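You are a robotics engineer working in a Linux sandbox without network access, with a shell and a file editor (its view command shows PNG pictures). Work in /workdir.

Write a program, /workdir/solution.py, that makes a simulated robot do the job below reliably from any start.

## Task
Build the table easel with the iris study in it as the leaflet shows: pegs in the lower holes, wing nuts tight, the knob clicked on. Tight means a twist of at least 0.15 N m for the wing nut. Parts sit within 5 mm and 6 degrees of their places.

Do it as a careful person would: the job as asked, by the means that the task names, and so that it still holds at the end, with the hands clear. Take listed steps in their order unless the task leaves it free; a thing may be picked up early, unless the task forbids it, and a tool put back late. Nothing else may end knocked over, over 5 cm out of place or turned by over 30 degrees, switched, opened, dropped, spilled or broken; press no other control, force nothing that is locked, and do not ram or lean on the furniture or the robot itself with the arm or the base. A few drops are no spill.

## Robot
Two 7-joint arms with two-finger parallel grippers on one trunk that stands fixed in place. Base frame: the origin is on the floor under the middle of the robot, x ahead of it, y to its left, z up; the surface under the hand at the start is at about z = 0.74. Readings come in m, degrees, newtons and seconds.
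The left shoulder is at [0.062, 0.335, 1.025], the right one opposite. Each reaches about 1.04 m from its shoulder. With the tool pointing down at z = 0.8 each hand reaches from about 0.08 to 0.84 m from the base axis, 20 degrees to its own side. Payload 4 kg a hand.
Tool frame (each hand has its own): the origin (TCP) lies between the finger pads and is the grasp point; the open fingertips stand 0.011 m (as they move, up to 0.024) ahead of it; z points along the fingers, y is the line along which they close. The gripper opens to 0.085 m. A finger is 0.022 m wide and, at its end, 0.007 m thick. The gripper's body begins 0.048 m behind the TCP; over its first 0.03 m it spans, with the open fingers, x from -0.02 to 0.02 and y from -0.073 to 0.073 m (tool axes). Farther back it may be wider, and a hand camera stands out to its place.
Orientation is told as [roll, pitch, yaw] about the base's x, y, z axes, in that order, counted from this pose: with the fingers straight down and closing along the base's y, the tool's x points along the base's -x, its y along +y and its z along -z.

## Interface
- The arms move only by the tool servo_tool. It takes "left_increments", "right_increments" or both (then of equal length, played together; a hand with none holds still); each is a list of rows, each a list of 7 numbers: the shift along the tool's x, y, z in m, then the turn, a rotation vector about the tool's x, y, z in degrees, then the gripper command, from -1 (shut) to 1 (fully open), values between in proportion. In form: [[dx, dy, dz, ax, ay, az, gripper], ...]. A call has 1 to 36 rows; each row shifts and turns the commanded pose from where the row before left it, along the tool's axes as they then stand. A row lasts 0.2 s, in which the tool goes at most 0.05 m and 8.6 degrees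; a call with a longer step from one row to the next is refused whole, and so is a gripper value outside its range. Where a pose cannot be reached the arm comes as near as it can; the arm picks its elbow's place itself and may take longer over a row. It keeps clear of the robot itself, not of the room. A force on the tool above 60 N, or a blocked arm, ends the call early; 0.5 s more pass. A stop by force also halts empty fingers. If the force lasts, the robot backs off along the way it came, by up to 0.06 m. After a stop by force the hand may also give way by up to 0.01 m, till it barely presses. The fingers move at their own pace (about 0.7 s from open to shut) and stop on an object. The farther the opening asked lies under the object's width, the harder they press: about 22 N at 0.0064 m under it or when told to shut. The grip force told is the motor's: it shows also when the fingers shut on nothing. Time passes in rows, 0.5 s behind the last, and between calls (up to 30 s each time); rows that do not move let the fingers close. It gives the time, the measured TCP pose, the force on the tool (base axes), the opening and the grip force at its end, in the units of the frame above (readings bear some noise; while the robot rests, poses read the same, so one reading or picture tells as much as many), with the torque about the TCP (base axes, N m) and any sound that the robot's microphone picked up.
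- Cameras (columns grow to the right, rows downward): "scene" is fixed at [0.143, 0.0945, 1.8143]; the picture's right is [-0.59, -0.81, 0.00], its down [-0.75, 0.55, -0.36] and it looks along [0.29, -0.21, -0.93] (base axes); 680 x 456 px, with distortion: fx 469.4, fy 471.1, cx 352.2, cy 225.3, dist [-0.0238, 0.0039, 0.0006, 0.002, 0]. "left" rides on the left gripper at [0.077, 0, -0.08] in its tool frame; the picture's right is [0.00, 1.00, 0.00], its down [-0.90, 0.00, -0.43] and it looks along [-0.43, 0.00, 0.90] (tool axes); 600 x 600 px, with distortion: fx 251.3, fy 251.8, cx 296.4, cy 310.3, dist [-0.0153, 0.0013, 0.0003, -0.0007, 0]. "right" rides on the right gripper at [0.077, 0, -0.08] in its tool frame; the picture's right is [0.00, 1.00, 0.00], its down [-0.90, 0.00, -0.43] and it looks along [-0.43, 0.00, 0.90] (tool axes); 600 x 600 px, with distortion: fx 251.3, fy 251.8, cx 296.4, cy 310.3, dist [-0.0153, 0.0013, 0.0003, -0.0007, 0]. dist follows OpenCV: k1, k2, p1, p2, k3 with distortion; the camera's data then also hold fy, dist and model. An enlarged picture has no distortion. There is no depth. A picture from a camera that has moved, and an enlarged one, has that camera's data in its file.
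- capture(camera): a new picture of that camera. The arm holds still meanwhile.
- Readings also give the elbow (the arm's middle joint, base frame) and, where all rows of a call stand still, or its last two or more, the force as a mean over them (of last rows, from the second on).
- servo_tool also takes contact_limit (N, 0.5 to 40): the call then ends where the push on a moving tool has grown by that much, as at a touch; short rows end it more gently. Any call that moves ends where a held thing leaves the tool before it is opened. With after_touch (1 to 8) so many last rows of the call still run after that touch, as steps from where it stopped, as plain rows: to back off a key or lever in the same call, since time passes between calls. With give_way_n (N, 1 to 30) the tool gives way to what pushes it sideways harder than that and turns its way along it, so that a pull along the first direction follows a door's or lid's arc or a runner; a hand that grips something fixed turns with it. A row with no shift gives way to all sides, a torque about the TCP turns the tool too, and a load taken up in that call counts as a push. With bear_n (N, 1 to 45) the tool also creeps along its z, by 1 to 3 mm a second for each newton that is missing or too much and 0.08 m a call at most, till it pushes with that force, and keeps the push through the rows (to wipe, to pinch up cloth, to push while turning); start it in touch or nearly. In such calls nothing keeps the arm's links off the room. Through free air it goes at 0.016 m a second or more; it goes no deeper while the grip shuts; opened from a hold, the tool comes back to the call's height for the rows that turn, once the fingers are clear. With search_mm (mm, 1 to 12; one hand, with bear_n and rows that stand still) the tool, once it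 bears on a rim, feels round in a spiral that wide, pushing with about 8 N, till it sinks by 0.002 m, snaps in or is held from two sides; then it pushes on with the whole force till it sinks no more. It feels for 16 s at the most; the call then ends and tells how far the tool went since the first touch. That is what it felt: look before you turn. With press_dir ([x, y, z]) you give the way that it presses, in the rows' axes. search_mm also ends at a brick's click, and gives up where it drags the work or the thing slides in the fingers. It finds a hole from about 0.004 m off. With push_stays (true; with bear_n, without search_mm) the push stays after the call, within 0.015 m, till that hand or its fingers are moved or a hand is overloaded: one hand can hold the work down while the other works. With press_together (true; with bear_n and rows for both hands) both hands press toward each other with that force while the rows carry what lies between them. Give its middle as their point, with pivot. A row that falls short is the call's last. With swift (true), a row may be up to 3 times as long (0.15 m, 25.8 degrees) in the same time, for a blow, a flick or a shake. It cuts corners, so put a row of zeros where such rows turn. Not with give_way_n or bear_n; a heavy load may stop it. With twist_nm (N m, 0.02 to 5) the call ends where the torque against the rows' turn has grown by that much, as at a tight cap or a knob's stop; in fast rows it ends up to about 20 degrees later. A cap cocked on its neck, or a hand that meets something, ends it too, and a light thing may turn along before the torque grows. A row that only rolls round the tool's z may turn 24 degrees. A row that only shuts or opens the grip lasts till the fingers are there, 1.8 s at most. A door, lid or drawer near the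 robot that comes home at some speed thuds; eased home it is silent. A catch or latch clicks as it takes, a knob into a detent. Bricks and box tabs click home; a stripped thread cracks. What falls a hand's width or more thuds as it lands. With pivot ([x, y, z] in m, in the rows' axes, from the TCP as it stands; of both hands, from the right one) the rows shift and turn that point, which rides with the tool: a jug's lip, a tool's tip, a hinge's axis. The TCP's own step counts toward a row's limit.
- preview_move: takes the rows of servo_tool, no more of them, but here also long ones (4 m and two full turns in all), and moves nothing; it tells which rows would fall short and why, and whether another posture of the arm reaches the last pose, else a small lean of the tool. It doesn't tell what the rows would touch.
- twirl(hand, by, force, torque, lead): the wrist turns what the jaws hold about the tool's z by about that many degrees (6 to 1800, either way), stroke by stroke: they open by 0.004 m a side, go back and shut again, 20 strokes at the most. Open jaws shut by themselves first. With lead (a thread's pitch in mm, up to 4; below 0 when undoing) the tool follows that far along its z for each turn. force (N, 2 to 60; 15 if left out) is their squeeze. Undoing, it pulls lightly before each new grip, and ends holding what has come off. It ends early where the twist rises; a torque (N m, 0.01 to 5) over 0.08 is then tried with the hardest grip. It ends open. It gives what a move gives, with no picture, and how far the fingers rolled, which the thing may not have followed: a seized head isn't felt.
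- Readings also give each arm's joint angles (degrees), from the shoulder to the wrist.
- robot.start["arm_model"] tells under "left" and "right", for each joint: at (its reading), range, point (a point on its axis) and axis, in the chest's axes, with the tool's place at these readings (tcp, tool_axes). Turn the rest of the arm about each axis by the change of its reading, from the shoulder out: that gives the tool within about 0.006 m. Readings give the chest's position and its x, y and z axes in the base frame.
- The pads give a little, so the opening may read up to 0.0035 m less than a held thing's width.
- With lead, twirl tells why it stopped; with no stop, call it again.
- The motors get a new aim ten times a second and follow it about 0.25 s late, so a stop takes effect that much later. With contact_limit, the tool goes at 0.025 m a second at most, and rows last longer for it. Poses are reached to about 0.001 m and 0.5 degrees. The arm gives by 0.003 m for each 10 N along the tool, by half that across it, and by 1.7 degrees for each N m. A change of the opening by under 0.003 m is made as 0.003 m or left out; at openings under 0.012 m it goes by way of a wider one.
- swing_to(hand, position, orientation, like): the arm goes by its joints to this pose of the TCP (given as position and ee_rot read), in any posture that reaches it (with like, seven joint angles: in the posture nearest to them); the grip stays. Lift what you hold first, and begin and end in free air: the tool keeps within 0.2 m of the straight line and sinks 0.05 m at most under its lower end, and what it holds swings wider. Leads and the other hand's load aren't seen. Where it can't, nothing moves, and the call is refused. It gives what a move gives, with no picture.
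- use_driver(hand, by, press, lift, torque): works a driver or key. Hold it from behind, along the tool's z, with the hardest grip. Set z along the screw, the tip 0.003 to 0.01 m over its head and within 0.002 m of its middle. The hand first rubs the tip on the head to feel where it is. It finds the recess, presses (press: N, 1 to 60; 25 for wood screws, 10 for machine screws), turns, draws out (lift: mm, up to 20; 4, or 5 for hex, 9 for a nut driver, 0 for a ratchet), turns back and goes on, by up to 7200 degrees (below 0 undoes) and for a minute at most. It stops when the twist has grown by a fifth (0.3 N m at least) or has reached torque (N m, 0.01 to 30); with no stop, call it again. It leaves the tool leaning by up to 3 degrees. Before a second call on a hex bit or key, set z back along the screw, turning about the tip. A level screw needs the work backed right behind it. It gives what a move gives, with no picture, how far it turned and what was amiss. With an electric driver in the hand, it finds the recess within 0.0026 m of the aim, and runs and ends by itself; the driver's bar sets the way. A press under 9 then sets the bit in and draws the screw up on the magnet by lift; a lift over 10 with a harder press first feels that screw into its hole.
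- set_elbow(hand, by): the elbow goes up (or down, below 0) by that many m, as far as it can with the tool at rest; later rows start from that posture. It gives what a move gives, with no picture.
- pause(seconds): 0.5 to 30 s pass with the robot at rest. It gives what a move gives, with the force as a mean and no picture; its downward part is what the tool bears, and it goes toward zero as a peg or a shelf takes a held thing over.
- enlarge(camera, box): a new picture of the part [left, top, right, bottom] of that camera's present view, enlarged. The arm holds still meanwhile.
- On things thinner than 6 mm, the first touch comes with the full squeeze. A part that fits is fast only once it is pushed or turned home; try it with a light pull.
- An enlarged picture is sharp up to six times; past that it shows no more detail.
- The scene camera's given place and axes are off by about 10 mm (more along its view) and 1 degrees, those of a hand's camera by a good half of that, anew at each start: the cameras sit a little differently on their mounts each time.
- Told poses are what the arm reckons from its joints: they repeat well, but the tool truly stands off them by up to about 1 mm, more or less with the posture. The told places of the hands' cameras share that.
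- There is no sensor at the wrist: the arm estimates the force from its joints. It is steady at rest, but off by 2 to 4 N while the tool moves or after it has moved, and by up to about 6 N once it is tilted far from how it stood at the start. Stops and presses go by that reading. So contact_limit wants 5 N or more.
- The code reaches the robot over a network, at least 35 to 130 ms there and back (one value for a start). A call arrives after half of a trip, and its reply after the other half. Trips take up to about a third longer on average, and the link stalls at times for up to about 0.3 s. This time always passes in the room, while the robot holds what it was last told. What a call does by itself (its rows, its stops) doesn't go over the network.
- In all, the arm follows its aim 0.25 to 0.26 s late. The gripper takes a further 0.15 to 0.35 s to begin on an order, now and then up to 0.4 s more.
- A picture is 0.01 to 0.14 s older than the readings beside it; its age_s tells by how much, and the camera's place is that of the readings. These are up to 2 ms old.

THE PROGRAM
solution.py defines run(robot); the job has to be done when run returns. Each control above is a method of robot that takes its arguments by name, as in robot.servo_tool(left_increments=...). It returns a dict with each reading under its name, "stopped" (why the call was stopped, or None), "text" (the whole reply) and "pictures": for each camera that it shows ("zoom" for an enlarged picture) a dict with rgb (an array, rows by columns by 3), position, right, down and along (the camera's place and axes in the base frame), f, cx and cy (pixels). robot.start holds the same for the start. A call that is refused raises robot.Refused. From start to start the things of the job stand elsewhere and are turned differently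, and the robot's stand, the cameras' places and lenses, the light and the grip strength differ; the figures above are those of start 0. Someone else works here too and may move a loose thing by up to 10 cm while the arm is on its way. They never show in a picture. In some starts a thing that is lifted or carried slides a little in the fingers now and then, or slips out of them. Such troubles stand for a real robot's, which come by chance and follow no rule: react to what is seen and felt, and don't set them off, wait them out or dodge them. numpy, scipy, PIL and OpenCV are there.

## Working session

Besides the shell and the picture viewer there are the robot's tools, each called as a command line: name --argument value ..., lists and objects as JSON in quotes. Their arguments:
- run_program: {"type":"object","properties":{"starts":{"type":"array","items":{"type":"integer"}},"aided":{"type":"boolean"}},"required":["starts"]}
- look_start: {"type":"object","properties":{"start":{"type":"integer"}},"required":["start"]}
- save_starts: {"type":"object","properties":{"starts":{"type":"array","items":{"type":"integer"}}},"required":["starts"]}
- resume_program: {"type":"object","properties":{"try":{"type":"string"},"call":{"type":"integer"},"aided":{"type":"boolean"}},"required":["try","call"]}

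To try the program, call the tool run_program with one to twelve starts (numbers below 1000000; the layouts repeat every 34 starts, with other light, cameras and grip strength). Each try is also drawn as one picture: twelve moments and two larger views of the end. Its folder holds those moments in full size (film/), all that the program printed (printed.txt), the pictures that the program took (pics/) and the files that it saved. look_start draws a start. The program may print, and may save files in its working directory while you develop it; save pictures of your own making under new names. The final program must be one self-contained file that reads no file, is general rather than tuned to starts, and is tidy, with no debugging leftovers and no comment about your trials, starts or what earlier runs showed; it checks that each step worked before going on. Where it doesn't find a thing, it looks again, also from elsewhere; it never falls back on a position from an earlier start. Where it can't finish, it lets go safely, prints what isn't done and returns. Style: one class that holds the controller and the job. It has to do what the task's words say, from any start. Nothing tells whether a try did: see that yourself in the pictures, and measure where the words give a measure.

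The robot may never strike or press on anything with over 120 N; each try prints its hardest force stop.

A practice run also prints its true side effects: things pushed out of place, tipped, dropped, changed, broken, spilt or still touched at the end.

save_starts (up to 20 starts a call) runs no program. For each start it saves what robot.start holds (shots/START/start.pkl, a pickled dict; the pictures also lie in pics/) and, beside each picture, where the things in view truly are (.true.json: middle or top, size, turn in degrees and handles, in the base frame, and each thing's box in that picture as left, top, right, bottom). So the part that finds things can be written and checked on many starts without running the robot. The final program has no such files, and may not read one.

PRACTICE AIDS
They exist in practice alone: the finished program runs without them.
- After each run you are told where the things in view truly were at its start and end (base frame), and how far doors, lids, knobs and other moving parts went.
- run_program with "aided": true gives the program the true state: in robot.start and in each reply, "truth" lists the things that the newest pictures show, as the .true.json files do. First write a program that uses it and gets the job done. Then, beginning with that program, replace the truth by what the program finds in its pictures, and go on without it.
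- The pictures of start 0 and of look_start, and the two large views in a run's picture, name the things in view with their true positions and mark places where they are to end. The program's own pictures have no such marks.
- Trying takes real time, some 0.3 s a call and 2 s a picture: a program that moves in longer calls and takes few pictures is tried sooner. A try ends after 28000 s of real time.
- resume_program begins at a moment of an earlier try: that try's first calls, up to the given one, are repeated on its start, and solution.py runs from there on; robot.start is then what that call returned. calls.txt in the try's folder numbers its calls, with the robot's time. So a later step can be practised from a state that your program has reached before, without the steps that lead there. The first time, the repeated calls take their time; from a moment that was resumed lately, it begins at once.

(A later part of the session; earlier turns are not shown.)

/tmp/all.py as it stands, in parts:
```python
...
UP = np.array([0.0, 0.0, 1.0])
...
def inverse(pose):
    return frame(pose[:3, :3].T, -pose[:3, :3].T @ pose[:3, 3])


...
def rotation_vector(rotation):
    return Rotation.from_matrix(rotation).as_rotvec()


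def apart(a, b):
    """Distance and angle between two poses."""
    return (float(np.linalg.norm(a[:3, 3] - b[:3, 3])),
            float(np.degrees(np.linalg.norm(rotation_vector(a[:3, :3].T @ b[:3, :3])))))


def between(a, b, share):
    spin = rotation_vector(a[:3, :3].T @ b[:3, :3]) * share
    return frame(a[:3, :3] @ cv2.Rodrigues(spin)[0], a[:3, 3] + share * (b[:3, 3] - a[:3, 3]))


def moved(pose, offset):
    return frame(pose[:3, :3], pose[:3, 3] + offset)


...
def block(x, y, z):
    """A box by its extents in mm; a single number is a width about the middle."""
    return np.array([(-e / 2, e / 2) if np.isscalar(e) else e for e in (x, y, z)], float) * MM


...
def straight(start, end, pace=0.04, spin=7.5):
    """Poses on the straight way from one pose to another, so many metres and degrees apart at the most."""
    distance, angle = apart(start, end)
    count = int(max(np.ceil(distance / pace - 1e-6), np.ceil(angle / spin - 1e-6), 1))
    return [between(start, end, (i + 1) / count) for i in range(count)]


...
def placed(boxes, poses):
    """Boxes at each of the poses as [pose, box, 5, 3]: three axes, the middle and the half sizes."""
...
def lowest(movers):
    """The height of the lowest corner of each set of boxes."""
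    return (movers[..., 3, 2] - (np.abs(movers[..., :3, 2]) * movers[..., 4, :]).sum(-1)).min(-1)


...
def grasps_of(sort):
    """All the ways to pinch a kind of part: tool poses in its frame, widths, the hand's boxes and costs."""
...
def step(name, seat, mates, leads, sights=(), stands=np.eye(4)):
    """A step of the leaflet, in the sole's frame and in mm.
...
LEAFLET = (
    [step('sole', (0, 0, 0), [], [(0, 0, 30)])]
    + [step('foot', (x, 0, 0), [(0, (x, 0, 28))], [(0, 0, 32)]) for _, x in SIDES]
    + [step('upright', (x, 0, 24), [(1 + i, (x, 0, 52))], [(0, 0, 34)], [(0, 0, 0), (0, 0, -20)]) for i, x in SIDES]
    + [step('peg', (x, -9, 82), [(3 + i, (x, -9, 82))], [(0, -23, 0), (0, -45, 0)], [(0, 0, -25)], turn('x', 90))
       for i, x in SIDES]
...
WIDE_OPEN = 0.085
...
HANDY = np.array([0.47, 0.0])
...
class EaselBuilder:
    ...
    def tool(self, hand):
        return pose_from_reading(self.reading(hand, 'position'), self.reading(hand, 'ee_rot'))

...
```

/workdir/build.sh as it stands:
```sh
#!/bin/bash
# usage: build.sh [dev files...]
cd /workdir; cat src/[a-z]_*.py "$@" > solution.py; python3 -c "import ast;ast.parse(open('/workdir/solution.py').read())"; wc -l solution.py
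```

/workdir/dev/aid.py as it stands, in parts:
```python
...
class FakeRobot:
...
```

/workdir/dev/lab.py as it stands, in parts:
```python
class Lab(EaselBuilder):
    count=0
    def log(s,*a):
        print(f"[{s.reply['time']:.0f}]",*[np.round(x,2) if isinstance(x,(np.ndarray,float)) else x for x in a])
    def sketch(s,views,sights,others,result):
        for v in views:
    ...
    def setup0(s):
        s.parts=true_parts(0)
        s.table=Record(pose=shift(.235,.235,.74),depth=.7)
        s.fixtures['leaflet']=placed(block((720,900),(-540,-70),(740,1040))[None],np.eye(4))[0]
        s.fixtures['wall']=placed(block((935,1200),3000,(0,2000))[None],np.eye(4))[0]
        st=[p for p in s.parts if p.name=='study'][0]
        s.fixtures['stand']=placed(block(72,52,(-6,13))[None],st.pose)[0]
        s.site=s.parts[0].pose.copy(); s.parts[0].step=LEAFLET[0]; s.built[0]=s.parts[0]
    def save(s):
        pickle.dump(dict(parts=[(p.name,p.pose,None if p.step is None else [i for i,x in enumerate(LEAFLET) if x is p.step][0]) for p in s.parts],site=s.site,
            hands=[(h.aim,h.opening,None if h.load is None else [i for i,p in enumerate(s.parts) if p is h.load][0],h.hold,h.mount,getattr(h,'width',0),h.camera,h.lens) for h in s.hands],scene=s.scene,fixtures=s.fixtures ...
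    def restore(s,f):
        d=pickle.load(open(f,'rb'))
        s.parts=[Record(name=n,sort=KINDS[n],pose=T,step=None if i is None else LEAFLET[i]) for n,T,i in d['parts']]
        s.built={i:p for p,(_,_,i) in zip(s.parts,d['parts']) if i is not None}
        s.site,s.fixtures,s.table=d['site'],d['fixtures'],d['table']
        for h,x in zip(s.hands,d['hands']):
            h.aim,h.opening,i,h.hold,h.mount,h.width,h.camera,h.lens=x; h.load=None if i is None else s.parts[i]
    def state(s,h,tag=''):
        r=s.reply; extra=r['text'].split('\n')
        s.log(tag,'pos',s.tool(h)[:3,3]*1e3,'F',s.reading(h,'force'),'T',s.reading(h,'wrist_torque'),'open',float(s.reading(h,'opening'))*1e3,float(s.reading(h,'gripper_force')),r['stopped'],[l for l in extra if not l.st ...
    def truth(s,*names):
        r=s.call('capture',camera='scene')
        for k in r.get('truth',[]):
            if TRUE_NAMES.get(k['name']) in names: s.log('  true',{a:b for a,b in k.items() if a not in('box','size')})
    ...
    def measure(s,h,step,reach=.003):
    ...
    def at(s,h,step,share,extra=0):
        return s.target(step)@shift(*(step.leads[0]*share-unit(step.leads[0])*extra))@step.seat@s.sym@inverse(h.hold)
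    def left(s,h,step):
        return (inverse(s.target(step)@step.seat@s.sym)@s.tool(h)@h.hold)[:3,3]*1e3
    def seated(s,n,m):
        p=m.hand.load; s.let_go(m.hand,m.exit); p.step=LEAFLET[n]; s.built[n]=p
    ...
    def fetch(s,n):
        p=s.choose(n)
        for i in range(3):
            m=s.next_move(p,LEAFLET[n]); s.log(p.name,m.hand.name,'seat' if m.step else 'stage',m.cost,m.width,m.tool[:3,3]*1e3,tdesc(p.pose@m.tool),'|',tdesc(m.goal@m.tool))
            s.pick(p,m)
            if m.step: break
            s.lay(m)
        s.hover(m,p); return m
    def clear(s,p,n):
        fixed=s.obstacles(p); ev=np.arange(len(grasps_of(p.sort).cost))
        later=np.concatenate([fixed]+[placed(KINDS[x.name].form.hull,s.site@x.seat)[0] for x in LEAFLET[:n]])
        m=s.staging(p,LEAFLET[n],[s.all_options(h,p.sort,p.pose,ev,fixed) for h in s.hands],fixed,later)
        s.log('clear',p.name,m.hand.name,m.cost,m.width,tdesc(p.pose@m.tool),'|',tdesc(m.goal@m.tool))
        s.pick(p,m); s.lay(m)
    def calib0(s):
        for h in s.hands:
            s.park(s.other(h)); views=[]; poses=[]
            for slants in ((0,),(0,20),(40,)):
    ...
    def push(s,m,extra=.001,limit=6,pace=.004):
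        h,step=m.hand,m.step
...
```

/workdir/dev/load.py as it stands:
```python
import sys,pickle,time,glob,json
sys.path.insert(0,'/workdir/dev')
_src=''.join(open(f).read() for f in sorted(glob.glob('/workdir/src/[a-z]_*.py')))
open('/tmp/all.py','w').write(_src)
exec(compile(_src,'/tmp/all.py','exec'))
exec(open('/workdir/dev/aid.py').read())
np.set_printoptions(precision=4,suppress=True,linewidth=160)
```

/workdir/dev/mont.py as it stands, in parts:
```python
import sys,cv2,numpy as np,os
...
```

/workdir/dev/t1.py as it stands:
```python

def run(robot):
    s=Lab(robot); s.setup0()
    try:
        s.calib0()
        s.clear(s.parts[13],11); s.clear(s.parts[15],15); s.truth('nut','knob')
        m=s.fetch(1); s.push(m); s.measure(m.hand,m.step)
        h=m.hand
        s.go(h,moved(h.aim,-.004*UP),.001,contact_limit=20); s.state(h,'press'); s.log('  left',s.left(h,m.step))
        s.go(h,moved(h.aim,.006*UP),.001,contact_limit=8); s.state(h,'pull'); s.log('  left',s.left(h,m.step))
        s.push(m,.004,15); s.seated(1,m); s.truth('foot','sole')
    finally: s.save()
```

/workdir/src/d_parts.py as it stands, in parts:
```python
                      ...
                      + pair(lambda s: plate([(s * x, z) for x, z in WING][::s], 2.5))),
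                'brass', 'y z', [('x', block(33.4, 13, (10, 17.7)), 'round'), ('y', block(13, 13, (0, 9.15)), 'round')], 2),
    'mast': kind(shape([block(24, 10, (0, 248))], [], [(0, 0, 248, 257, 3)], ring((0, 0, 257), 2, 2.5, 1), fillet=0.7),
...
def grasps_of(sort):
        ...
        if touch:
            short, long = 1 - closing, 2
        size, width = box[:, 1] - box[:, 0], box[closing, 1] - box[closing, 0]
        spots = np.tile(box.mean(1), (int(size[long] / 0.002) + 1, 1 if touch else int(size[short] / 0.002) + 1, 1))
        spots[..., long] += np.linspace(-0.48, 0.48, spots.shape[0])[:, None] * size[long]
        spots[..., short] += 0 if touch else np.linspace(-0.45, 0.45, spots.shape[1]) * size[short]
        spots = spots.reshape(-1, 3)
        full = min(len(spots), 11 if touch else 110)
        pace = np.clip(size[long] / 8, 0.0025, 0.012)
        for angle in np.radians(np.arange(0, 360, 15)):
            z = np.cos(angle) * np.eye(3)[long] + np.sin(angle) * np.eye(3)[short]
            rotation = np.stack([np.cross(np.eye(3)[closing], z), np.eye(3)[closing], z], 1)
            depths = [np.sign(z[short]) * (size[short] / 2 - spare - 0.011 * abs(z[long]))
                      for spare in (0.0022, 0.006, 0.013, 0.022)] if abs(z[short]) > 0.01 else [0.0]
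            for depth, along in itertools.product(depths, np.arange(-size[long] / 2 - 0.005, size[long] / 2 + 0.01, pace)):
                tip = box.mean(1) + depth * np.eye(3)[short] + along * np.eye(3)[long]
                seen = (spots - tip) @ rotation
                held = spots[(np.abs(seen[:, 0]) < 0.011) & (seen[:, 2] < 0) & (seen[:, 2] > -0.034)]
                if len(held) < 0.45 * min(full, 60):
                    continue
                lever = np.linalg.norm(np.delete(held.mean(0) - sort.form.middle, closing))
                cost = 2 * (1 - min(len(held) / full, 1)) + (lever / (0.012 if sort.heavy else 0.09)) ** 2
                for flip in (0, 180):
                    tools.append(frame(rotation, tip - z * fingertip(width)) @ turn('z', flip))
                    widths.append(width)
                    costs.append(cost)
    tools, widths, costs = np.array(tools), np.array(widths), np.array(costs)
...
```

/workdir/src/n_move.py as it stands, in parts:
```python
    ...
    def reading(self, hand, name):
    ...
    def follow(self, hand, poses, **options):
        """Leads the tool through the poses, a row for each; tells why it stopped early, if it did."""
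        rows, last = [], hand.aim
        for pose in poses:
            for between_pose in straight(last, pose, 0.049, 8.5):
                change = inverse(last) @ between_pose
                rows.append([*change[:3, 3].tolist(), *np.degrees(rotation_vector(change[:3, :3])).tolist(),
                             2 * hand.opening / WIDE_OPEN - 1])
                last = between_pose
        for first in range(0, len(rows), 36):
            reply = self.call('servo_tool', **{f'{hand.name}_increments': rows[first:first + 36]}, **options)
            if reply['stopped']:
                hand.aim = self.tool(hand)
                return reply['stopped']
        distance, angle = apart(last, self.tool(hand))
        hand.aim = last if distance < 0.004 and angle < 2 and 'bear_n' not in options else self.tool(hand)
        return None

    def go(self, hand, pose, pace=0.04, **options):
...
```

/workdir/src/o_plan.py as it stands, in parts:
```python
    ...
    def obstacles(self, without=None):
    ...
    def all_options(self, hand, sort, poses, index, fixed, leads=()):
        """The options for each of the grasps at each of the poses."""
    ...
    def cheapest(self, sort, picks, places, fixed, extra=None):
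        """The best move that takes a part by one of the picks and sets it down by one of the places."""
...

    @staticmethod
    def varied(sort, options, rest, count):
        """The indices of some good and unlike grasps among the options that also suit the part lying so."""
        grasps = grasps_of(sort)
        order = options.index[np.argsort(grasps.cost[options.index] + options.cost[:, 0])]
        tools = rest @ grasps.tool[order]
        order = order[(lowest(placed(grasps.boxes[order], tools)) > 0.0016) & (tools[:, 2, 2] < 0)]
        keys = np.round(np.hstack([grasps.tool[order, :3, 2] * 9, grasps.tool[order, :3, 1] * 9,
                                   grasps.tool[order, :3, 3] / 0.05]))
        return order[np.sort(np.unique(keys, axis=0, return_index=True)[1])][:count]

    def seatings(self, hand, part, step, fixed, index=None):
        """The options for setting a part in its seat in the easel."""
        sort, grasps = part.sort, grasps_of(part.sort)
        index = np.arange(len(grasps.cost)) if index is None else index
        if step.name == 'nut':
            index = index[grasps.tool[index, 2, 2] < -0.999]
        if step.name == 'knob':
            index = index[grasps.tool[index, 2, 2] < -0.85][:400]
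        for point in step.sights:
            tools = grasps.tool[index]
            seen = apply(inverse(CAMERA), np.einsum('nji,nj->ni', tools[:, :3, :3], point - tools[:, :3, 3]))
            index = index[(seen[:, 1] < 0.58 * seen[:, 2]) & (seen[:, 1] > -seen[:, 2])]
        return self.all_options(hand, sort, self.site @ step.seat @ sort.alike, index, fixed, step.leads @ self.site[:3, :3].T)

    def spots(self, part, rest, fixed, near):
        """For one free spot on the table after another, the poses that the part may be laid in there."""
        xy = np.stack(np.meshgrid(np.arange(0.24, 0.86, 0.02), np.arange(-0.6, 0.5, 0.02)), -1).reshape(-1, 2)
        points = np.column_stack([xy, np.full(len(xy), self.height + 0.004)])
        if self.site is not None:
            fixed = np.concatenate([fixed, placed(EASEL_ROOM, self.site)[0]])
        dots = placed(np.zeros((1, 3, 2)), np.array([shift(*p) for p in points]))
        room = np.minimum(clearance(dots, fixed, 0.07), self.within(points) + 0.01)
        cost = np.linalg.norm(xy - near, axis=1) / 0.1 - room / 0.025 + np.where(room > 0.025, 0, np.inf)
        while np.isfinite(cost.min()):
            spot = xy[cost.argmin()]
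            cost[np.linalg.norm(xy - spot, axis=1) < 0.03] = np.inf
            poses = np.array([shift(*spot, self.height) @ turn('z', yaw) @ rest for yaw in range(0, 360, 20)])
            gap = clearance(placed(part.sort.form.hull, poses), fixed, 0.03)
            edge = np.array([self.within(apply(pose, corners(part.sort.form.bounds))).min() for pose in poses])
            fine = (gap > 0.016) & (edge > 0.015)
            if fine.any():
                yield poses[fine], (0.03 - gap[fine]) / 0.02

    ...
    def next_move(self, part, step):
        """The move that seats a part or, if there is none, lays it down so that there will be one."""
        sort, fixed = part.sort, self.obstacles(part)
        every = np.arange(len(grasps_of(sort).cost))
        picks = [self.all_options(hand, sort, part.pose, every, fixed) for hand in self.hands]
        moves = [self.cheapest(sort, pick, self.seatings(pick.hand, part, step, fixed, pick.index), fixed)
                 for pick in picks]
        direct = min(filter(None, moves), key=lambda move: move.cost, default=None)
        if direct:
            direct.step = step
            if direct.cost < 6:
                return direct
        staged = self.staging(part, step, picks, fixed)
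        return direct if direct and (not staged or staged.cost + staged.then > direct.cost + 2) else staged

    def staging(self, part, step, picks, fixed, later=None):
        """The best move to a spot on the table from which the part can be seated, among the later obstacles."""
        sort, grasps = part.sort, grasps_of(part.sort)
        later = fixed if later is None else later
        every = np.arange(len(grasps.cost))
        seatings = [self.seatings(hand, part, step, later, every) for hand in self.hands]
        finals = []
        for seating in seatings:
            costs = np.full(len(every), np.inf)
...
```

```bash
cd /workdir && python3 - <<'EOF'
s=open('src/o_plan.py').read()
old=s[s.index('    @staticmethod\n    def varied'):s.index('    def seatings')]
s=s.replace(old,'''    @staticmethod
    def varied(sort, index, costs, *rests):
        """Some of the cheapest grasps, all unlike, that suit the part lying in each of these ways."""
        grasps = grasps_of(sort)
        index = index[np.argsort(grasps.cost[index] + costs)]
        for rest in rests:
            tools = rest @ grasps.tool[index]
            index = index[(lowest(placed(grasps.boxes[index], tools)) > 0.0016) & (tools[:, 2, 2] < -0.1)]
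        keys = np.round(np.hstack([grasps.tool[index, :3, 2] * 9, grasps.tool[index, :3, 1] * 9,
                                   grasps.tool[index, :3, 3] / 0.05]))
        return index[np.sort(np.unique(keys, axis=0, return_index=True)[1])][:24]

''')
old=s[s.index('    def staging('):]
s=s.replace(old,'''    def staging(self, part, step, picks, fixed, later):
        """The best move to a spot on the table from which the part gets on to its seat, among the later obstacles."""
        sort, grasps = part.sort, grasps_of(part.sort)
        every = np.arange(len(grasps.cost))
        seatings = [self.seatings(hand, part, step, later, every) for hand in self.hands]
        rests = sorted(sort.rests, key=lambda rest: -round(3 * rest[2, :3] @ step.seat[2, :3]))
        for rank, rest in enumerate(rests):
            firsts = [(pick, self.varied(sort, pick.index, pick.cost[:, 0], rest)) for pick in picks]
            seconds = []
            for seating in seatings:
                costs = np.full(len(every), np.inf)
                np.minimum.at(costs, seating.index, grasps.cost[seating.index] + seating.cost[:, 0])
                seconds.append((seating.hand, self.varied(sort, seating.index, seating.cost[:, 0], rest), costs))
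            if rank and not any(len(index) for _, index, _ in seconds):
                seconds = [(hand, self.varied(sort, every, 0, rest, rests[0]), grasps.cost + 3) for hand in self.hands]
            firsts, seconds = ([entry for entry in entries if len(entry[1])] for entries in (firsts, seconds))
            best, found = None, 0
            for poses, crowding in itertools.islice(self.spots(part, rest, later), 30) if firsts and seconds else ():
                then = np.full(len(poses), np.inf)
                for hand, index, costs in seconds:
                    again = self.all_options(hand, sort, poses, index, later)
                    np.minimum.at(then, again.which // len(index), costs[again.index] + again.cost[:, 0])
                fine = np.isfinite(then)
                for pick, index in firsts if fine.any() else ():
                    places = self.all_options(pick.hand, sort, poses[fine], index, fixed)
                    move = self.cheapest(sort, pick, places, fixed, (then + crowding)[fine][places.which // len(index)])
                    if move:
                        found += 1
                        best = move if best is None or move.cost < best.cost else best
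                if best and best.cost < 4 + 0.5 * found:
                    break
            if best:
                return best
        return None
''')
s=s.replace("""        staged = self.staging(part, step, picks, fixed)
        return direct if direct and (not staged or staged.cost + staged.then > direct.cost + 2) else staged""","""        staged = self.staging(part, step, picks, fixed, fixed)
        return direct if direct and (not staged or staged.cost + 1 > direct.cost) else staged""")
s=s.replace("def spots(self, part, rest, fixed, near):","def spots(self, part, rest, fixed):").replace("xy - near","xy - HANDY")
open('src/o_plan.py','w').write(s)
EOF
cat > /tmp/t3.py <<'EOF'
exec(open('/workdir/dev/load.py').read())
exec(open('/workdir/dev/lab.py').read())
s=Lab(FakeRobot(0)); s.setup0()
def pick(p,m): s.p=p
def lay(m): s.p.pose=m.goal
s.pick=pick; s.lay=lay; s.hover=lambda m,p: None
s.clear(s.parts[13],11); s.clear(s.parts[15],15)
for n in range(1,16):
    t=time.time(); m=s.fetch(n); s.p.pose=m.goal; s.p.step=LEAFLET[n]; s.built[n]=s.p; print('   ',time.time()-t)
EOF
python3 /tmp/t3.py
```

```text
[0] clear nut right 4.5 0.03 (0.552,-0.204,0.765) tilt 0 dir -60 camup -0.0 | (0.560,0.041,0.765) tilt 0 dir -70 camup -0.0
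[0] clear knob right 1.52 0.02 (0.420,-0.214,0.766) tilt 0 dir 131 camup 0.0 | (0.340,-0.020,0.766) tilt 0 dir -180 camup 0.0
[0] foot right seat 1.08 0.07 [ 5.54  0.   37.62] (0.410,0.040,0.778) tilt 15 dir -98 camup -0.3 | (0.485,-0.061,0.778) tilt 15 dir 90 camup -0.3
    0.47129368782043457
[0] foot right seat 0.72 0.03 [ 0.   -5.   57.42] (0.636,-0.227,0.797) tilt 0 dir 96 camup 0.0 | (0.480,-0.195,0.797) tilt 0 dir -180 camup 0.0
    0.14337539672851562
[0] upright left seat 2.13 0.02 [  0.   -19.62 115.08] (0.529,0.099,0.769) tilt 30 dir -180 camup 0.5 | (0.465,-0.055,0.879) tilt 60 dir 0 camup -0.9
    0.2425975799560547
[0] upright right stage 2.47 0.02 [  0.   -17.36  91.  ] (0.464,-0.319,0.766) tilt 0 dir -18 camup -0.0 | (0.452,0.055,0.766) tilt 0 dir 30 camup -0.0
[0] upright left seat 2.09 0.02 [  0.   -18.06 120.08] (0.477,0.070,0.767) tilt 45 dir -150 camup 0.7 | (0.467,-0.195,0.884) tilt 45 dir 0 camup -0.7
    0.4925515651702881
[0] peg left seat 2.25 0.01 [ 0.   21.49 21.28] (0.311,-0.153,0.768) tilt 15 dir -2 camup -0.3 | (0.455,-0.044,0.841) tilt 33 dir -62 camup -0.2
    0.0899648666381836
[0] peg left stage 1.3 0.01 [ 0.   23.26 10.  ] (0.278,-0.078,0.770) tilt 0 dir -19 camup -0.0 | (0.452,0.059,0.770) tilt 0 dir 10 camup -0.0
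[0] peg right seat 1.4 0.01 [ 0.   21.49 21.28] (0.441,0.057,0.768) tilt 15 dir 10 camup -0.3 | (0.455,-0.184,0.841) tilt 33 dir -62 camup -0.2
    1.3576595783233643
[0] trough left seat 0.96 0.03 [-9.    0.   25.22] (0.477,0.185,0.765) tilt 0 dir -2 camup 0.0 | (0.419,-0.134,0.785) tilt 0 dir -90 camup 0.0
    0.3700847625732422
[0] ledge right seat 3.57 0.06 [-97.5  -11.    24.16] (0.541,-0.447,0.764) tilt 30 dir -55 camup -0.5 | (0.474,-0.027,0.853) tilt 30 dir -90 camup -0.5
    0.34894657135009766
[0] rail right seat 2.29 0.03 [ 3.    0.   25.74] (0.326,-0.367,0.766) tilt 0 dir -101 camup -0.0 | (0.485,-0.122,0.968) tilt 0 dir -90 camup -0.0
    0.3030827045440674
[0] nut left stage 2.77 0.03 [ 0.   19.8  26.32] (0.554,0.056,0.766) tilt 45 dir -70 camup 0.7 | (0.480,0.080,0.766) tilt 45 dir -90 camup -0.7
[0] nut right seat 0.73 0.03 [ 0.   -0.   30.59] (0.480,0.060,0.771) tilt 0 dir 90 camup 0.0 | (0.485,-0.055,0.985) tilt 0 dir 0 camup 0.0
    0.08305001258850098
[0] nut left stage 4.54 0.03 [ 0.   20.85  6.52] (0.288,-0.156,0.767) tilt 15 dir -179 camup 0.3 | (0.482,0.060,0.767) tilt 15 dir -170 camup 0.3
[0] nut left stage 2.54 0.03 [ 0.   19.8  26.32] (0.463,0.057,0.766) tilt 45 dir 10 camup -0.7 | (0.487,0.079,0.766) tilt 45 dir -110 camup 0.7
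[0] nut right seat 0.57 0.03 [ 0.   -0.   30.59] (0.480,0.060,0.771) tilt 0 dir 70 camup 0.0 | (0.485,-0.195,0.985) tilt 0 dir 0 camup 0.0
    0.1372067928314209
[0] mast left seat 3.77 0.01 [ 16.74   0.   235.15] (0.594,0.139,0.769) tilt 30 dir -178 camup -0.5 | (0.485,-0.108,0.987) tilt 60 dir -90 camup 0.9
    0.35547733306884766
[0] study left seat 1.21 0.01 [-37.29   0.   153.31] (0.641,0.016,0.899) tilt 15 dir -99 camup 0.3 | (0.464,-0.088,0.987) tilt 15 dir -90 camup 0.3
    0.1568288803100586
[0] clamp right seat 0.77 0.05 [ -5.   -11.5   23.41] (0.381,-0.092,0.763) tilt 0 dir 177 camup 0.0 | (0.473,-0.120,0.999) tilt 0 dir 90 camup 0.0
    0.22582244873046875
[0] knob right seat 1.05 0.02 [ 0.    0.   26.48] (0.340,-0.020,0.766) tilt 0 dir 150 camup 0.0 | (0.485,-0.125,1.026) tilt 0 dir 90 camup 0.0
    0.18327713012695312
```

```bash
cd /workdir && ./build.sh dev/aid.py dev/lab.py dev/t1.py
```

```text
1348 solution.py
```

run_program --starts '[0]' --aided true

```text
start 0: the program ran to its end; ended at 108 s after 56 calls; force stops 0; side effects: none; picture: runs/011_start0/film.png
truly, at the start (base frame, m): weighted easel sole middle [0.485, -0.125, 0.754], turned -90.0 degrees; easel foot middle [0.414, 0.034, 0.766], turned 82.0 degrees; easel upright middle [0.514, 0.099, 0.749], turned -90.0 degrees; ledge peg middle [0.286, -0.081, 0.747], turned -109.0 degrees; easel foot middle [0.636, -0.227, 0.766], turned -174.0 degrees; easel upright middle [0.473, -0.322, 0.749], turned -108.0 degrees; ledge peg middle [0.331, -0.154, 0.747], turned -92.0 degrees; picture ledge middle [0.597, -0.527, 0.748], turned -55.0 degrees; top rail middle [0.325, -0.37, 0.746], turned 79.0 degrees; easel mast middle [0.487, 0.135, 0.752],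 turned -178.0 degrees; iris study middle [0.635, -0.021, 0.819], turned -99.0 degrees; picture clamp middle [0.386, -0.092, 0.749], turned -3.0 degrees; brush trough middle [0.468, 0.185, 0.748], turned 178.0 degrees; wing nut middle [0.553, -0.205, 0.746], turned -150.0 degrees; wing nut middle [0.286, -0.156, 0.746], turned -89.0 degrees; mast knob middle [0.42, -0.214, 0.748], turned -109.0 degrees
truly, at the end (base frame, m): weighted easel sole middle [0.485, -0.125, 0.754], turned -90.0 degrees; easel foot middle [0.48, -0.055, 0.78], turned -90.0 degrees; easel upright middle [0.514, 0.099, 0.749], turned -90.0 degrees; ledge peg middle [0.286, -0.081, 0.747], turned -109.0 degrees; easel foot middle [0.636, -0.227, 0.766], turned -174.0 degrees; easel upright middle [0.473, -0.322, 0.749], turned -108.0 degrees; ledge peg middle [0.331, -0.154, 0.747], turned -92.0 degrees; picture ledge middle [0.597, -0.527, 0.748], turned -55.0 degrees; top rail middle [0.325, -0.37, 0.746], turned 79.0 degrees; easel mast middle [0.487, 0.135, 0.752], turned -178.0 degrees; iris study middle [0.635, -0.021, 0.819], turned -99.0 degrees; picture clamp middle [0.386, -0.092, 0.749], turned -2.0 degrees; brush trough middle [0.468, 0.185, 0.748], turned 178.0 degrees; wing nut middle [0.554, -0.208, 0.746], turned -148.0 degrees; wing nut middle [0.286, -0.156, 0.746], turned -89.0 degrees; mast knob middle [0.558, 0.021, 0.748], turned -80.0 degrees
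.1 848.5] F [ 0.5 -2.8  1.3] T [0.38 0.17 0.11] open 72.0 21.7 None ["right joints allow a turn about the tool's z of: [250.0, -180.0]"]
[95] measure foot [ 1.39  0.04 -0.94 -0.07  1.27 -0.97 -0.17 -0.62  0.09  0.69] err [0.11 0.08 0.09 1.58 3.41 1.7  0.12 0.06 0.23 2.34] [('foot', 284, 0.86), ('sole', 198, 0.92)]
[96] measure foot [ 0.    0.03  0.32  0.37  0.26 -0.37  0.02 -0.04  0.02 -0.44] err [0.1  0.08 0.09 1.61 3.29 1.67 0.13 0.06 0.22 2.38] [('foot', 277, 0.88), ('sole', 211, 0.88)]
[99] pushed pos [485.3 -59.9 796.1] F [-0.5 -0.1  0.7] T [-0.07  0.09  0.24] open 72.0 21.5 stopped in row 7 (right hand): the force on the tool changed by as much as was asked; the commanded pose now lies on the row's line, as far along as the tool got ["right joints allow a turn about the tool's z of: [110.0, -350.0]", "stopped in row 7 (right hand): the force on the tool changed by as much as was asked; the commanded pose now lies on the row's line, as far along as the tool got"]
[99]   left [-0.06 -0.11 17.48]
[99] measure foot [-0.13 -0.27 -0.04 -4.93  5.38  1.27 -0.14  0.07  0.05 -1.4 ] err [0.11 0.08 0.1  1.66 3.68 1.71 0.12 0.05 0.18 2.88] [('foot', 263, 0.78), ('sole', 217, 0.94)]
[101] press pos [485.7 -60.  795.5] F [0.9 0.  7.2] T [-0.04  0.6   0.17] open 72.0 21.9 None ["right joints allow a turn about the tool's z of: [110.0, -350.0]"]
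[101]   left [2.100e-01 1.000e-02 1.688e+01]
[103] pull pos [485.1 -60.4 797.5] F [-0.3 -0.4  0. ] T [-0.03 -0.08  0.11] open 72.0 22.0 None ["right joints allow a turn about the tool's z of: [110.0, -350.0]"]
[103]   left [ 0.61 -0.07 18.88]
[104] pushed pos [485.9 -59.7 795.6] F [0.4 0.5 3.3] T [-0.3   0.18  0.07] open 72.0 21.6 stopped in row 5 (right hand): the force on the tool changed by as much as was asked; the commanded pose now lies on the row's line, as far along as the tool got ["right joints allow a turn about the tool's z of: [110.0, -350.0]", "stopped in row 5 (right hand): the force on the tool changed by as much as was asked; the commanded pose now lies on the row's line, as far along as the tool got"]
[104]   left [-0.03  0.26 16.97]
[107]   true {'name': 'weighted easel sole', 'centre': [0.485, -0.125, 0.754], 'yaw': -90.0, 'tilt': 0, 'foot_top_z': [0.74, 0.768]}
[107]   true {'name': 'easel foot', 'centre': [0.48, -0.055, 0.78], 'yaw': -90.0, 'tilt': 4, 'foot_top_z': [0.749, 0.811]}
[107]   true {'name': 'easel foot', 'centre': [0.636, -0.227, 0.766], 'yaw': -174.0, 'tilt': 0, 'foot_top_z': [0.74, 0.792]}
```

```bash
cd /workdir/runs/011_start0 && cut -c1-260 printed.txt | head -20; cut -c1-150 calls.txt | tail -42; python3 /workdir/dev/mont.py /workdir/pics/m1.png 3 600 fit00[7-9].png fit01[0-2].png
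```

```text
[12] calib left [ 1.23  0.91  2.49 -2.7  -2.65 -1.32] [0.3  0.31 0.23 0.86 1.18 1.82] 0.92
[29] calib right [  2.21  -4.04  -6.51   3.52 -12.29   6.99] [0.37 0.3  0.24 0.81 1.47 1.79] 0.9
[29] clear nut right 3.76 0.03 (0.545,-0.193,0.768) tilt 30 dir -60 camup -0.5 | (0.347,-0.040,0.764) tilt 60 dir 110 camup 0.9
[39] look nut [ 0.82 -0.62  0.23  6.29] 156 0.79
[44] grip pos [ 546.1 -193.5  770.7] F [-0.1  0.   4.2] T [0.02 0.11 0.14] open 0.0 11.7 None ["right joints allow a turn about the tool's z of: [320.0, -130.0]"]
[45] lifted pos [ 546.1 -194.5  838.6] F [-0.6 -0.5  1.1] T [-0.03  0.07  0.16] open 0.0 13.8 None ["right joints allow a turn about the tool's z of: [320.0, -130.0]"]
[53] laid pos [347.7 -42.3 765.6] F [-2.8  1.8 -2.4] T [ 0.05 -0.09 -0.05] open 0.0 14.6 None ["right joints allow a turn about the tool's z of: [350.0, -130.0]"]
[56] clear knob right 1.64 0.02 (0.420,-0.215,0.766) tilt 0 dir 131 camup 0.0 | (0.560,0.020,0.766) tilt 0 dir 160 camup 0.0
[61] look knob [ 0.39 -0.74  0.14 14.06] 96 0.58
[65] grip pos [ 419.7 -216.2  767.1] F [1.  0.4 0.9] T [-0.08  0.2   0.15] open 22.0 21.9 None ["right joints allow a turn about the tool's z of: [360.0, -130.0]"]
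[67] lifted pos [ 419.5 -215.6  838.3] F [-0.8 -0.6 -1.5] T [ 0.01 -0.09  0.02] open 22.0 22.1 None ["right joints allow a turn about the tool's z of: [360.0, -130.0]"]
[72] laid pos [559.9  19.6 767.4] F [ 0.1 -0.3  1.7] T [-0.02 -0.04  0.17] open 22.0 21.7 None ["right joints allow a turn about the tool's z of: [340.0, -80.0]"]
[75]   true {'name': 'wing nut', 'centre': [0.554, -0.208, 0.746], 'yaw': -148.0, 'tilt': 119, 'foot_top_z': [0.736, 0.756]}
[75]   true {'name': 'wing nut', 'centre': [0.286, -0.156, 0.746], 'yaw': -89.0, 'tilt': 90, 'foot_top_z': [0.74, 0.753]}
[75]   true {'name': 'mast knob', 'centre': [0.558, 0.021, 0.748], 'yaw': -80.0, 'tilt': 0, 'foot_top_z': [0.74, 0.756]}
[75] foot right seat 1.04 0.07 [ 5.54  0.   37.62] (0.411,0.040,0.778) tilt 15 dir -98 camup -0.3 | (0.485,-0.061,0.778) tilt 15 dir 90 camup -0.3
[82] look foot [-1.16 -0.58  0.26 -4.4 ] 305 0.96
[88] grip pos [410.5  39.5 779. ] F [-0.2 -1.3  1.4] T [ 0.24 -0.02  0.12] open 72.0 21.7 None ["right joints allow a turn about the tool's z of: [250.0, -180.0]"]
[89] lifted pos [410.2  39.1 848.5] F [ 0.5 -2.8  1.3] T [0.38 0.17 0.11] open 72.0 21.7 None ["right joints allow a turn about the tool's z of: [250.0, -180.0]"]
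[95] measure foot [ 1.39  0.04 -0.94 -0.07  1.27 -0.97 -0.17 -0.62  0.09  0.69] err [0.11 0.08 0.09 1.58 3.41 1.7  0.12 0.06 0.23 2.34] [('foot', 284, 0.86), ('sole', 198, 0.92)]
15 38.9 s swing_to
16 39.0 s enlarge
17 40.7 s servo_tool
18 42.3 s servo_tool
19 43.8 s servo_tool
20 45.4 s servo_tool
21 50.7 s servo_tool
22 52.1 s servo_tool
23 53.1 s servo_tool
24 54.6 s servo_tool
25 56.2 s servo_tool
26 60.6 s servo_tool
27 60.7 s enlarge
28 62.4 s servo_tool
29 64.0 s servo_tool
30 65.3 s servo_tool
31 66.9 s servo_tool
32 69.3 s servo_tool
33 70.7 s servo_tool
34 71.8 s servo_tool
35 73.3 s servo_tool
36 74.9 s servo_tool
37 75.0 s capture
38 82.0 s swing_to
39 82.1 s enlarge
40 84.3 s servo_tool
41 85.9 s servo_tool
42 87.7 s servo_tool
43 89.3 s servo_tool
44 95.2 s servo_tool
45 95.3 s enlarge
46 96.2 s servo_tool
47 96.3 s enlarge
48 97.2 s servo_tool
49 99.3 s servo_tool
50 99.5 s enlarge
51 101.0 s servo_tool
52 102.8 s servo_tool
53 104.4 s servo_tool
54 105.7 s servo_tool
55 107.4 s servo_tool
56 107.5 s capture
```

View /workdir/pics/m1.png

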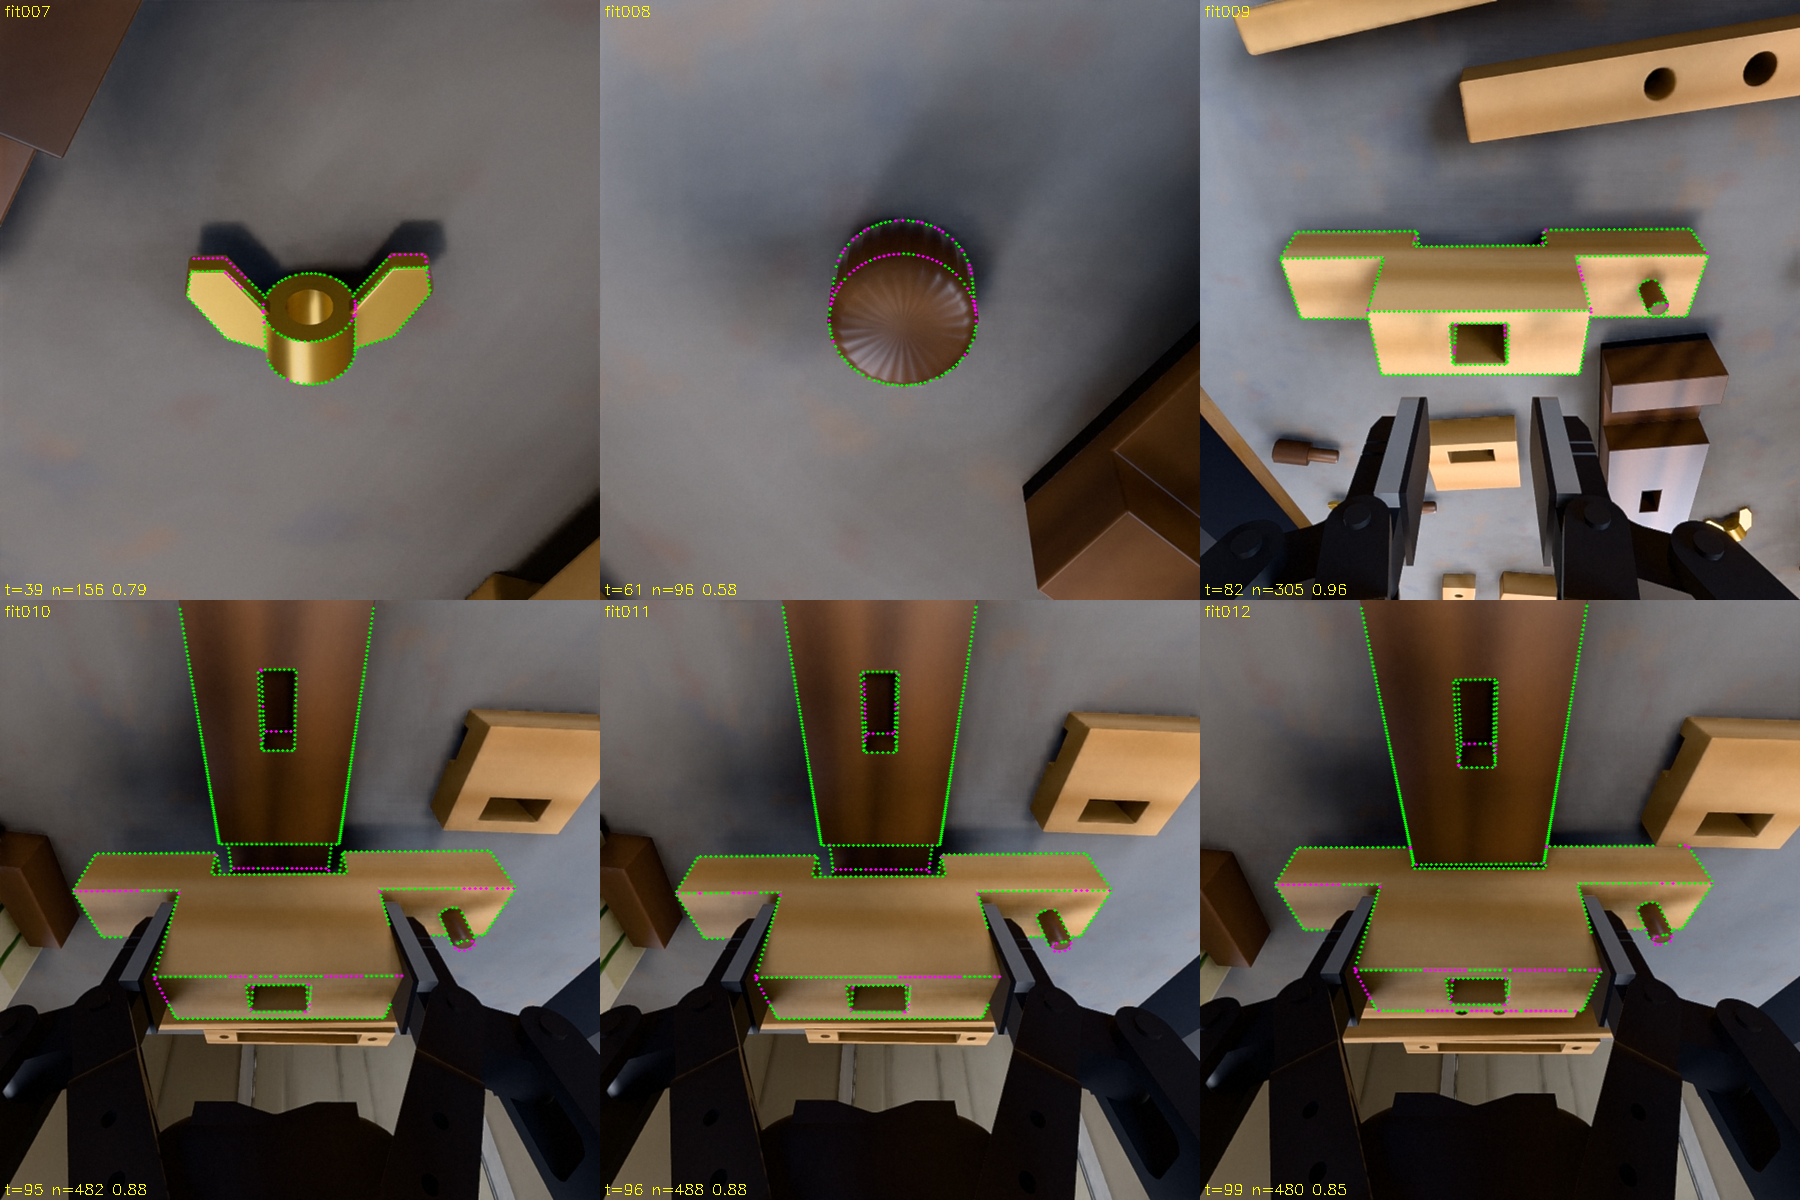

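```bash
cd /workdir && python3 - <<'EOF'
s=open('src/d_parts.py').read()
s=s.replace("block(33.4, 13, (10, 17.7)), 'round')","block(33.4, 13, (11, 15.1)), 'round')")
s=s.replace("pace = np.clip(size[long] / 8, 0.0025, 0.012)","pace = np.clip(size[long] / 8, 0.0015, 0.012)")
s=s.replace("np.arange(-size[long] / 2 - 0.005, size[long] / 2 + 0.01, pace)","np.arange(-size[long] / 2 - 0.006, size[long] / 2 + 0.01, pace)")
s=s.replace("if len(held) < 0.45 * min(full, 60):","if len(held) < max(0.45 * min(full, 60), 3):")
open('src/d_parts.py','w').write(s)
s=open('src/n_move.py').read()
old=s[s.index("        rows, last = [], hand.aim"):s.index("    def go(")]
s=s.replace(old,'''        rows, way = [], [hand.aim]
        for pose in poses:
            for station in straight(way[-1], pose, 0.049, 8.5):
                change = inverse(way[-1]) @ station
                rows.append([*change[:3, 3].tolist(), *np.degrees(rotation_vector(change[:3, :3])).tolist(),
                             2 * hand.opening / WIDE_OPEN - 1])
                way.append(station)
        stopped = None
        for first in range(0, len(rows), 36):
            stopped = self.call('servo_tool', **{f'{hand.name}_increments': rows[first:first + 36]}, **options)['stopped']
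            if stopped:
                break
        tool, hand.aim = self.tool(hand), way[-1]
        if stopped:
            fine = [between(a, b, share) for a, b in zip(way, way[1:]) for share in np.linspace(0, 1, 21)]
            hand.aim = min(fine, key=lambda pose: np.abs(pose - tool).sum())
        distance, angle = apart(hand.aim, tool)
        if 'bear_n' in options or (distance > 0.003 or angle > 2) and np.linalg.norm(self.reading(hand, 'force')) < 5:
            hand.aim = tool
        return stopped

''')
open('src/n_move.py','w').write(s)
s=open('dev/lab.py').read()
s=s.replace("    count=0\n","""    count=0; calls=0
    def call(s,control,**a):
        s.calls+=1; return super().call(control,**a)
""")
s=s.replace("open('state.pkl','wb'))","open(f'state{s.calls}.pkl','wb')); s.log('saved',s.calls)")
s=s.replace("        d=pickle.load(open(f,'rb'))","        import glob; d=pickle.load(open(glob.glob(f'/workdir/runs/{f[0]:03d}_*/state{f[1]}.pkl')[0],'rb')); s.calls=f[1]")
s=s.replace("""r['stopped'],[l for l in extra if not l.startswith(('left_','right_','chest','time'))])""","""[l[:150] for l in extra if not l.startswith(('left_','right_','chest','time','left joints','right joints'))])""")
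s=s.replace("def log(s,*a):\n","def log(s,*a):\n        np.set_printoptions(suppress=True,linewidth=200)\n")
s=s.replace("hands=[(h.aim","hands=[(h.aim").replace("s.site,s.fixtures,s.table=d['site'],d['fixtures'],d['table']","s.site,s.fixtures,s.table,s.m=d['site'],d['fixtures'],d['table'],d['m']\n        if s.m: s.m.hand=s.hands[s.m.hand]; s.sym=s.m.sym; s.m.step=LEAFLET[s.m.step]")
s=s.replace("def save(s):","def save(s,m=None):\n        if m: m=Record(**{**vars(m),'hand':int(m.hand is s.hands[1]),'sym':s.sym,'step':[i for i,x in enumerate(LEAFLET) if x is m.step][0]})")
s=s.replace("scene=s.scene,","scene=s.scene,m=m,")
open('dev/lab.py','w').write(s)
EOF
python3 /tmp/t3.py | grep -A0 nut
cat > dev/t1.py <<'EOF'

def run(robot):
    s=Lab(robot); s.setup0()
    try:
        s.calib0(); s.save()
        s.clear(s.parts[13],11); s.clear(s.parts[15],15);  s.clear(s.parts[11],14); s.truth('nut','knob'); s.save()
        m=s.fetch(1); s.save(m); s.push(m); s.measure(m.hand,m.step)
        h=m.hand
        s.go(h,moved(h.aim,-.005*UP),.001,contact_limit=20); s.state(h,'press'); s.log('  left',s.left(h,m.step))
        s.go(h,moved(h.aim,.009*UP),.001,contact_limit=15); s.state(h,'pull'); s.log('  left',s.left(h,m.step))
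        s.push(m,.004,15); s.seated(1,m); 
        m=s.fetch(2); s.push(m,.004,15); s.seated(2,m); s.truth('foot','sole'); s.save()
        m=s.fetch(3); s.save(m); s.push(m,.008,8);  s.measure(m.hand,m.step); s.truth('upright')
    finally: s.save()
EOF
./build.sh dev/aid.py dev/lab.py dev/t1.py
```

```text
[0] clear nut left 4.0 0.03 (0.550,-0.201,0.767) tilt 15 dir -60 camup 0.3 | (0.698,0.085,0.767) tilt 15 dir -70 camup 0.3
--
[0] nut right stage 4.4 0.03 [ 0.   20.85  5.02] (0.290,-0.156,0.767) tilt 15 dir -179 camup 0.3 | (0.400,0.036,0.767) tilt 15 dir 90 camup 0.3
[0] nut left stage 2.24 0.03 [ 0.   16.77 27.99] (0.400,0.059,0.763) tilt 60 dir -90 camup 0.9 | (0.460,0.077,0.768) tilt 30 dir -90 camup -0.5
[0] nut right seat 0.73 0.03 [ 0.   -0.   29.59] (0.460,0.060,0.770) tilt 0 dir 90 camup 0.0 | (0.485,-0.055,0.984) tilt 0 dir 0 camup 0.0
--
[0] nut left stage 1.36 0.03 [ 0.   16.77 27.99] (0.693,0.098,0.763) tilt 60 dir -70 camup 0.9 | (0.443,0.057,0.768) tilt 30 dir 10 camup -0.5
[0] nut right seat 0.55 0.03 [ 0.   -0.   29.59] (0.460,0.060,0.770) tilt 0 dir -170 camup 0.0 | (0.485,-0.195,0.984) tilt 0 dir 180 camup 0.0
1360 solution.py
```

run_program --starts '[0]' --aided true

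```text
start 0: the program ran to its end; ended at 188 s after 101 calls; force stops 0; side effects: easel post0 is still touched; picture: runs/012_start0/film.png
truly, at the start (base frame, m): weighted easel sole middle [0.485, -0.125, 0.754], turned -90.0 degrees; easel foot middle [0.414, 0.034, 0.766], turned 82.0 degrees; easel upright middle [0.514, 0.099, 0.749], turned -90.0 degrees; ledge peg middle [0.286, -0.081, 0.747], turned -109.0 degrees; easel foot middle [0.636, -0.227, 0.766], turned -174.0 degrees; easel upright middle [0.473, -0.322, 0.749], turned -108.0 degrees; ledge peg middle [0.331, -0.154, 0.747], turned -92.0 degrees; picture ledge middle [0.597, -0.527, 0.748], turned -55.0 degrees; top rail middle [0.325, -0.37, 0.746], turned 79.0 degrees; easel mast middle [0.487, 0.135, 0.752], turned -178.0 degrees; iris study middle [0.635, -0.021, 0.819], turned -99.0 degrees; picture clamp middle [0.386, -0.092, 0.749], turned -3.0 degrees; brush trough middle [0.468, 0.185, 0.748], turned 178.0 degrees; wing nut middle [0.553, -0.205, 0.746], turned -150.0 degrees; wing nut middle [0.286, -0.156, 0.746], turned -89.0 degrees; mast knob middle [0.42, -0.214, 0.748], turned -109.0 degrees
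truly, at the end (base frame, m): weighted easel sole middle [0.485, -0.125, 0.754], turned -90.0 degrees; easel foot middle [0.48, -0.055, 0.773], turned -90.0 degrees; easel upright middle [0.485, -0.059, 0.903], turned -90.0 degrees; ledge peg middle [0.286, -0.081, 0.747], turned -109.0 degrees; easel foot middle [0.48, -0.196, 0.774], turned -90.0 degrees; easel upright middle [0.473, -0.322, 0.749], turned -108.0 degrees; ledge peg middle [0.331, -0.154, 0.747], turned -92.0 degrees; picture ledge middle [0.597, -0.527, 0.748], turned -55.0 degrees; top rail middle [0.325, -0.37, 0.746], turned 79.0 degrees; easel mast middle [0.487, 0.135, 0.752], turned -178.0 degrees; iris study middle [0.635, -0.021, 0.819], turned -99.0 degrees; picture clamp middle [0.34, -0.019, 0.749], turned 0.0 degrees; brush trough middle [0.468, 0.185, 0.748], turned 178.0 degrees; wing nut middle [0.699, 0.079, 0.746], turned -160.0 degrees; wing nut middle [0.286, -0.156, 0.746], turned -89.0 degrees; mast knob middle [0.559, 0.022, 0.748], turned -80.0 degrees
 0.1  2.36 1.42 0.98 0.08 0.12 0.19 1.59] [('foot', 291, 0.9), ('sole', 158, 0.93), ('foot', 7, 0.14)]
[152] pushed pos [ 488.  -194.8  813.7] F [-1.1 -1.1 -0.8] T [ 0.06 -0.16  0.05] open 30.0 21.8 ["stopped in row 8 (right hand): the force on the tool changed by as much as was asked; the commanded pose now lies on the row's line, as far along as t"]
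[152]   left [-0.41  0.28 15.03]
[155]   true {'name': 'weighted easel sole', 'centre': [0.485, -0.125, 0.754], 'yaw': -90.0, 'tilt': 0, 'foot_top_z': [0.74, 0.768]}
[155]   true {'name': 'easel foot', 'centre': [0.48, -0.056, 0.774], 'yaw': -90.0, 'tilt': 32, 'foot_top_z': [0.744, 0.804]}
[155]   true {'name': 'easel foot', 'centre': [0.48, -0.196, 0.774], 'yaw': -90.0, 'tilt': 32, 'foot_top_z': [0.744, 0.804]}
[155] saved 84
[155] upright left seat 2.29 0.02 [  0.   -19.62 114.08] (0.530,0.098,0.769) tilt 30 dir 179 camup 0.5 | (0.467,-0.055,0.878) tilt 60 dir -1 camup -0.9
[169] look upright [-1.97  0.44  0.1  12.33] 167 0.98
[173] grip pos [528.3  98.9 769. ] F [ 1.8 -0.6 -1.8] T [0.21 0.44 0.04] open 18.0 22.1 []
[175] lifted pos [527.6  99.  838.5] F [ 0.9 -0.1 -1.3] T [0.07 0.27 0.1 ] open 18.0 22.1 []
[184] measure upright [ 0.02  0.07 -0.12  1.12  5.43 -2.58 -0.71 -0.11  0.43 10.26 -0.04  0.02  0.58] err [ 1.01  0.27  1.02  5.84 14.09  4.16  0.06  0.15  0.13  1.07] [('upright', 83, 0.98), ('sole', 130, 0.82), ('foot', 212, 0.04), ('foot', 0, 0.0)]
[185] measure upright [-0.25  0.17  0.13 -0.01 -9.82 -0.65 -0.13 -0.14  0.18 -1.23  0.06  0.02  0.24] err [ 1.01  0.28  1.03  5.82 14.07  4.19  0.06  0.15  0.13  1.19] [('upright', 81, 0.96), ('sole', 128, 0.79), ('foot', 223, 0.04), ('foot', 0, 0.0)]
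[186] saved 98
[187] pushed pos [465.6 -57.4 917.6] F [-1.1 -0.4  1. ] T [ 0.15 -0.21 -0.06] open 18.0 21.6 ["stopped in row 3 (left hand): the force on the tool changed by as much as was asked; the commanded pose now lies on the row's line, as far along as th"]
[187]   left [ 0.86 -1.04 31.52]
[187] measure upright [-0.21 -0.09 -0.12 -0.59  2.49  2.18 -0.   -0.29 -0.04  0.31  0.15 -0.02  1.56] err [ 1.    0.28  1.02  5.77 13.97  4.12  0.05  0.15  0.13  1.2 ] [('upright', 84, 0.98), ('sole', 128, 0.77), ('foot', 221, 0.05), ('foot', 0, 0.0)]
[187]   true {'name': 'easel upright', 'centre': [0.485, -0.059, 0.903], 'yaw': -90.0, 'tilt': 1, 'foot_top_z': [0.803, 1.004]}
[187]   true {'name': 'easel upright', 'centre': [0.473, -0.322, 0.749], 'yaw': -108.0, 'tilt': 90, 'foot_top_z': [0.74, 0.758]}
[187] saved 101
```

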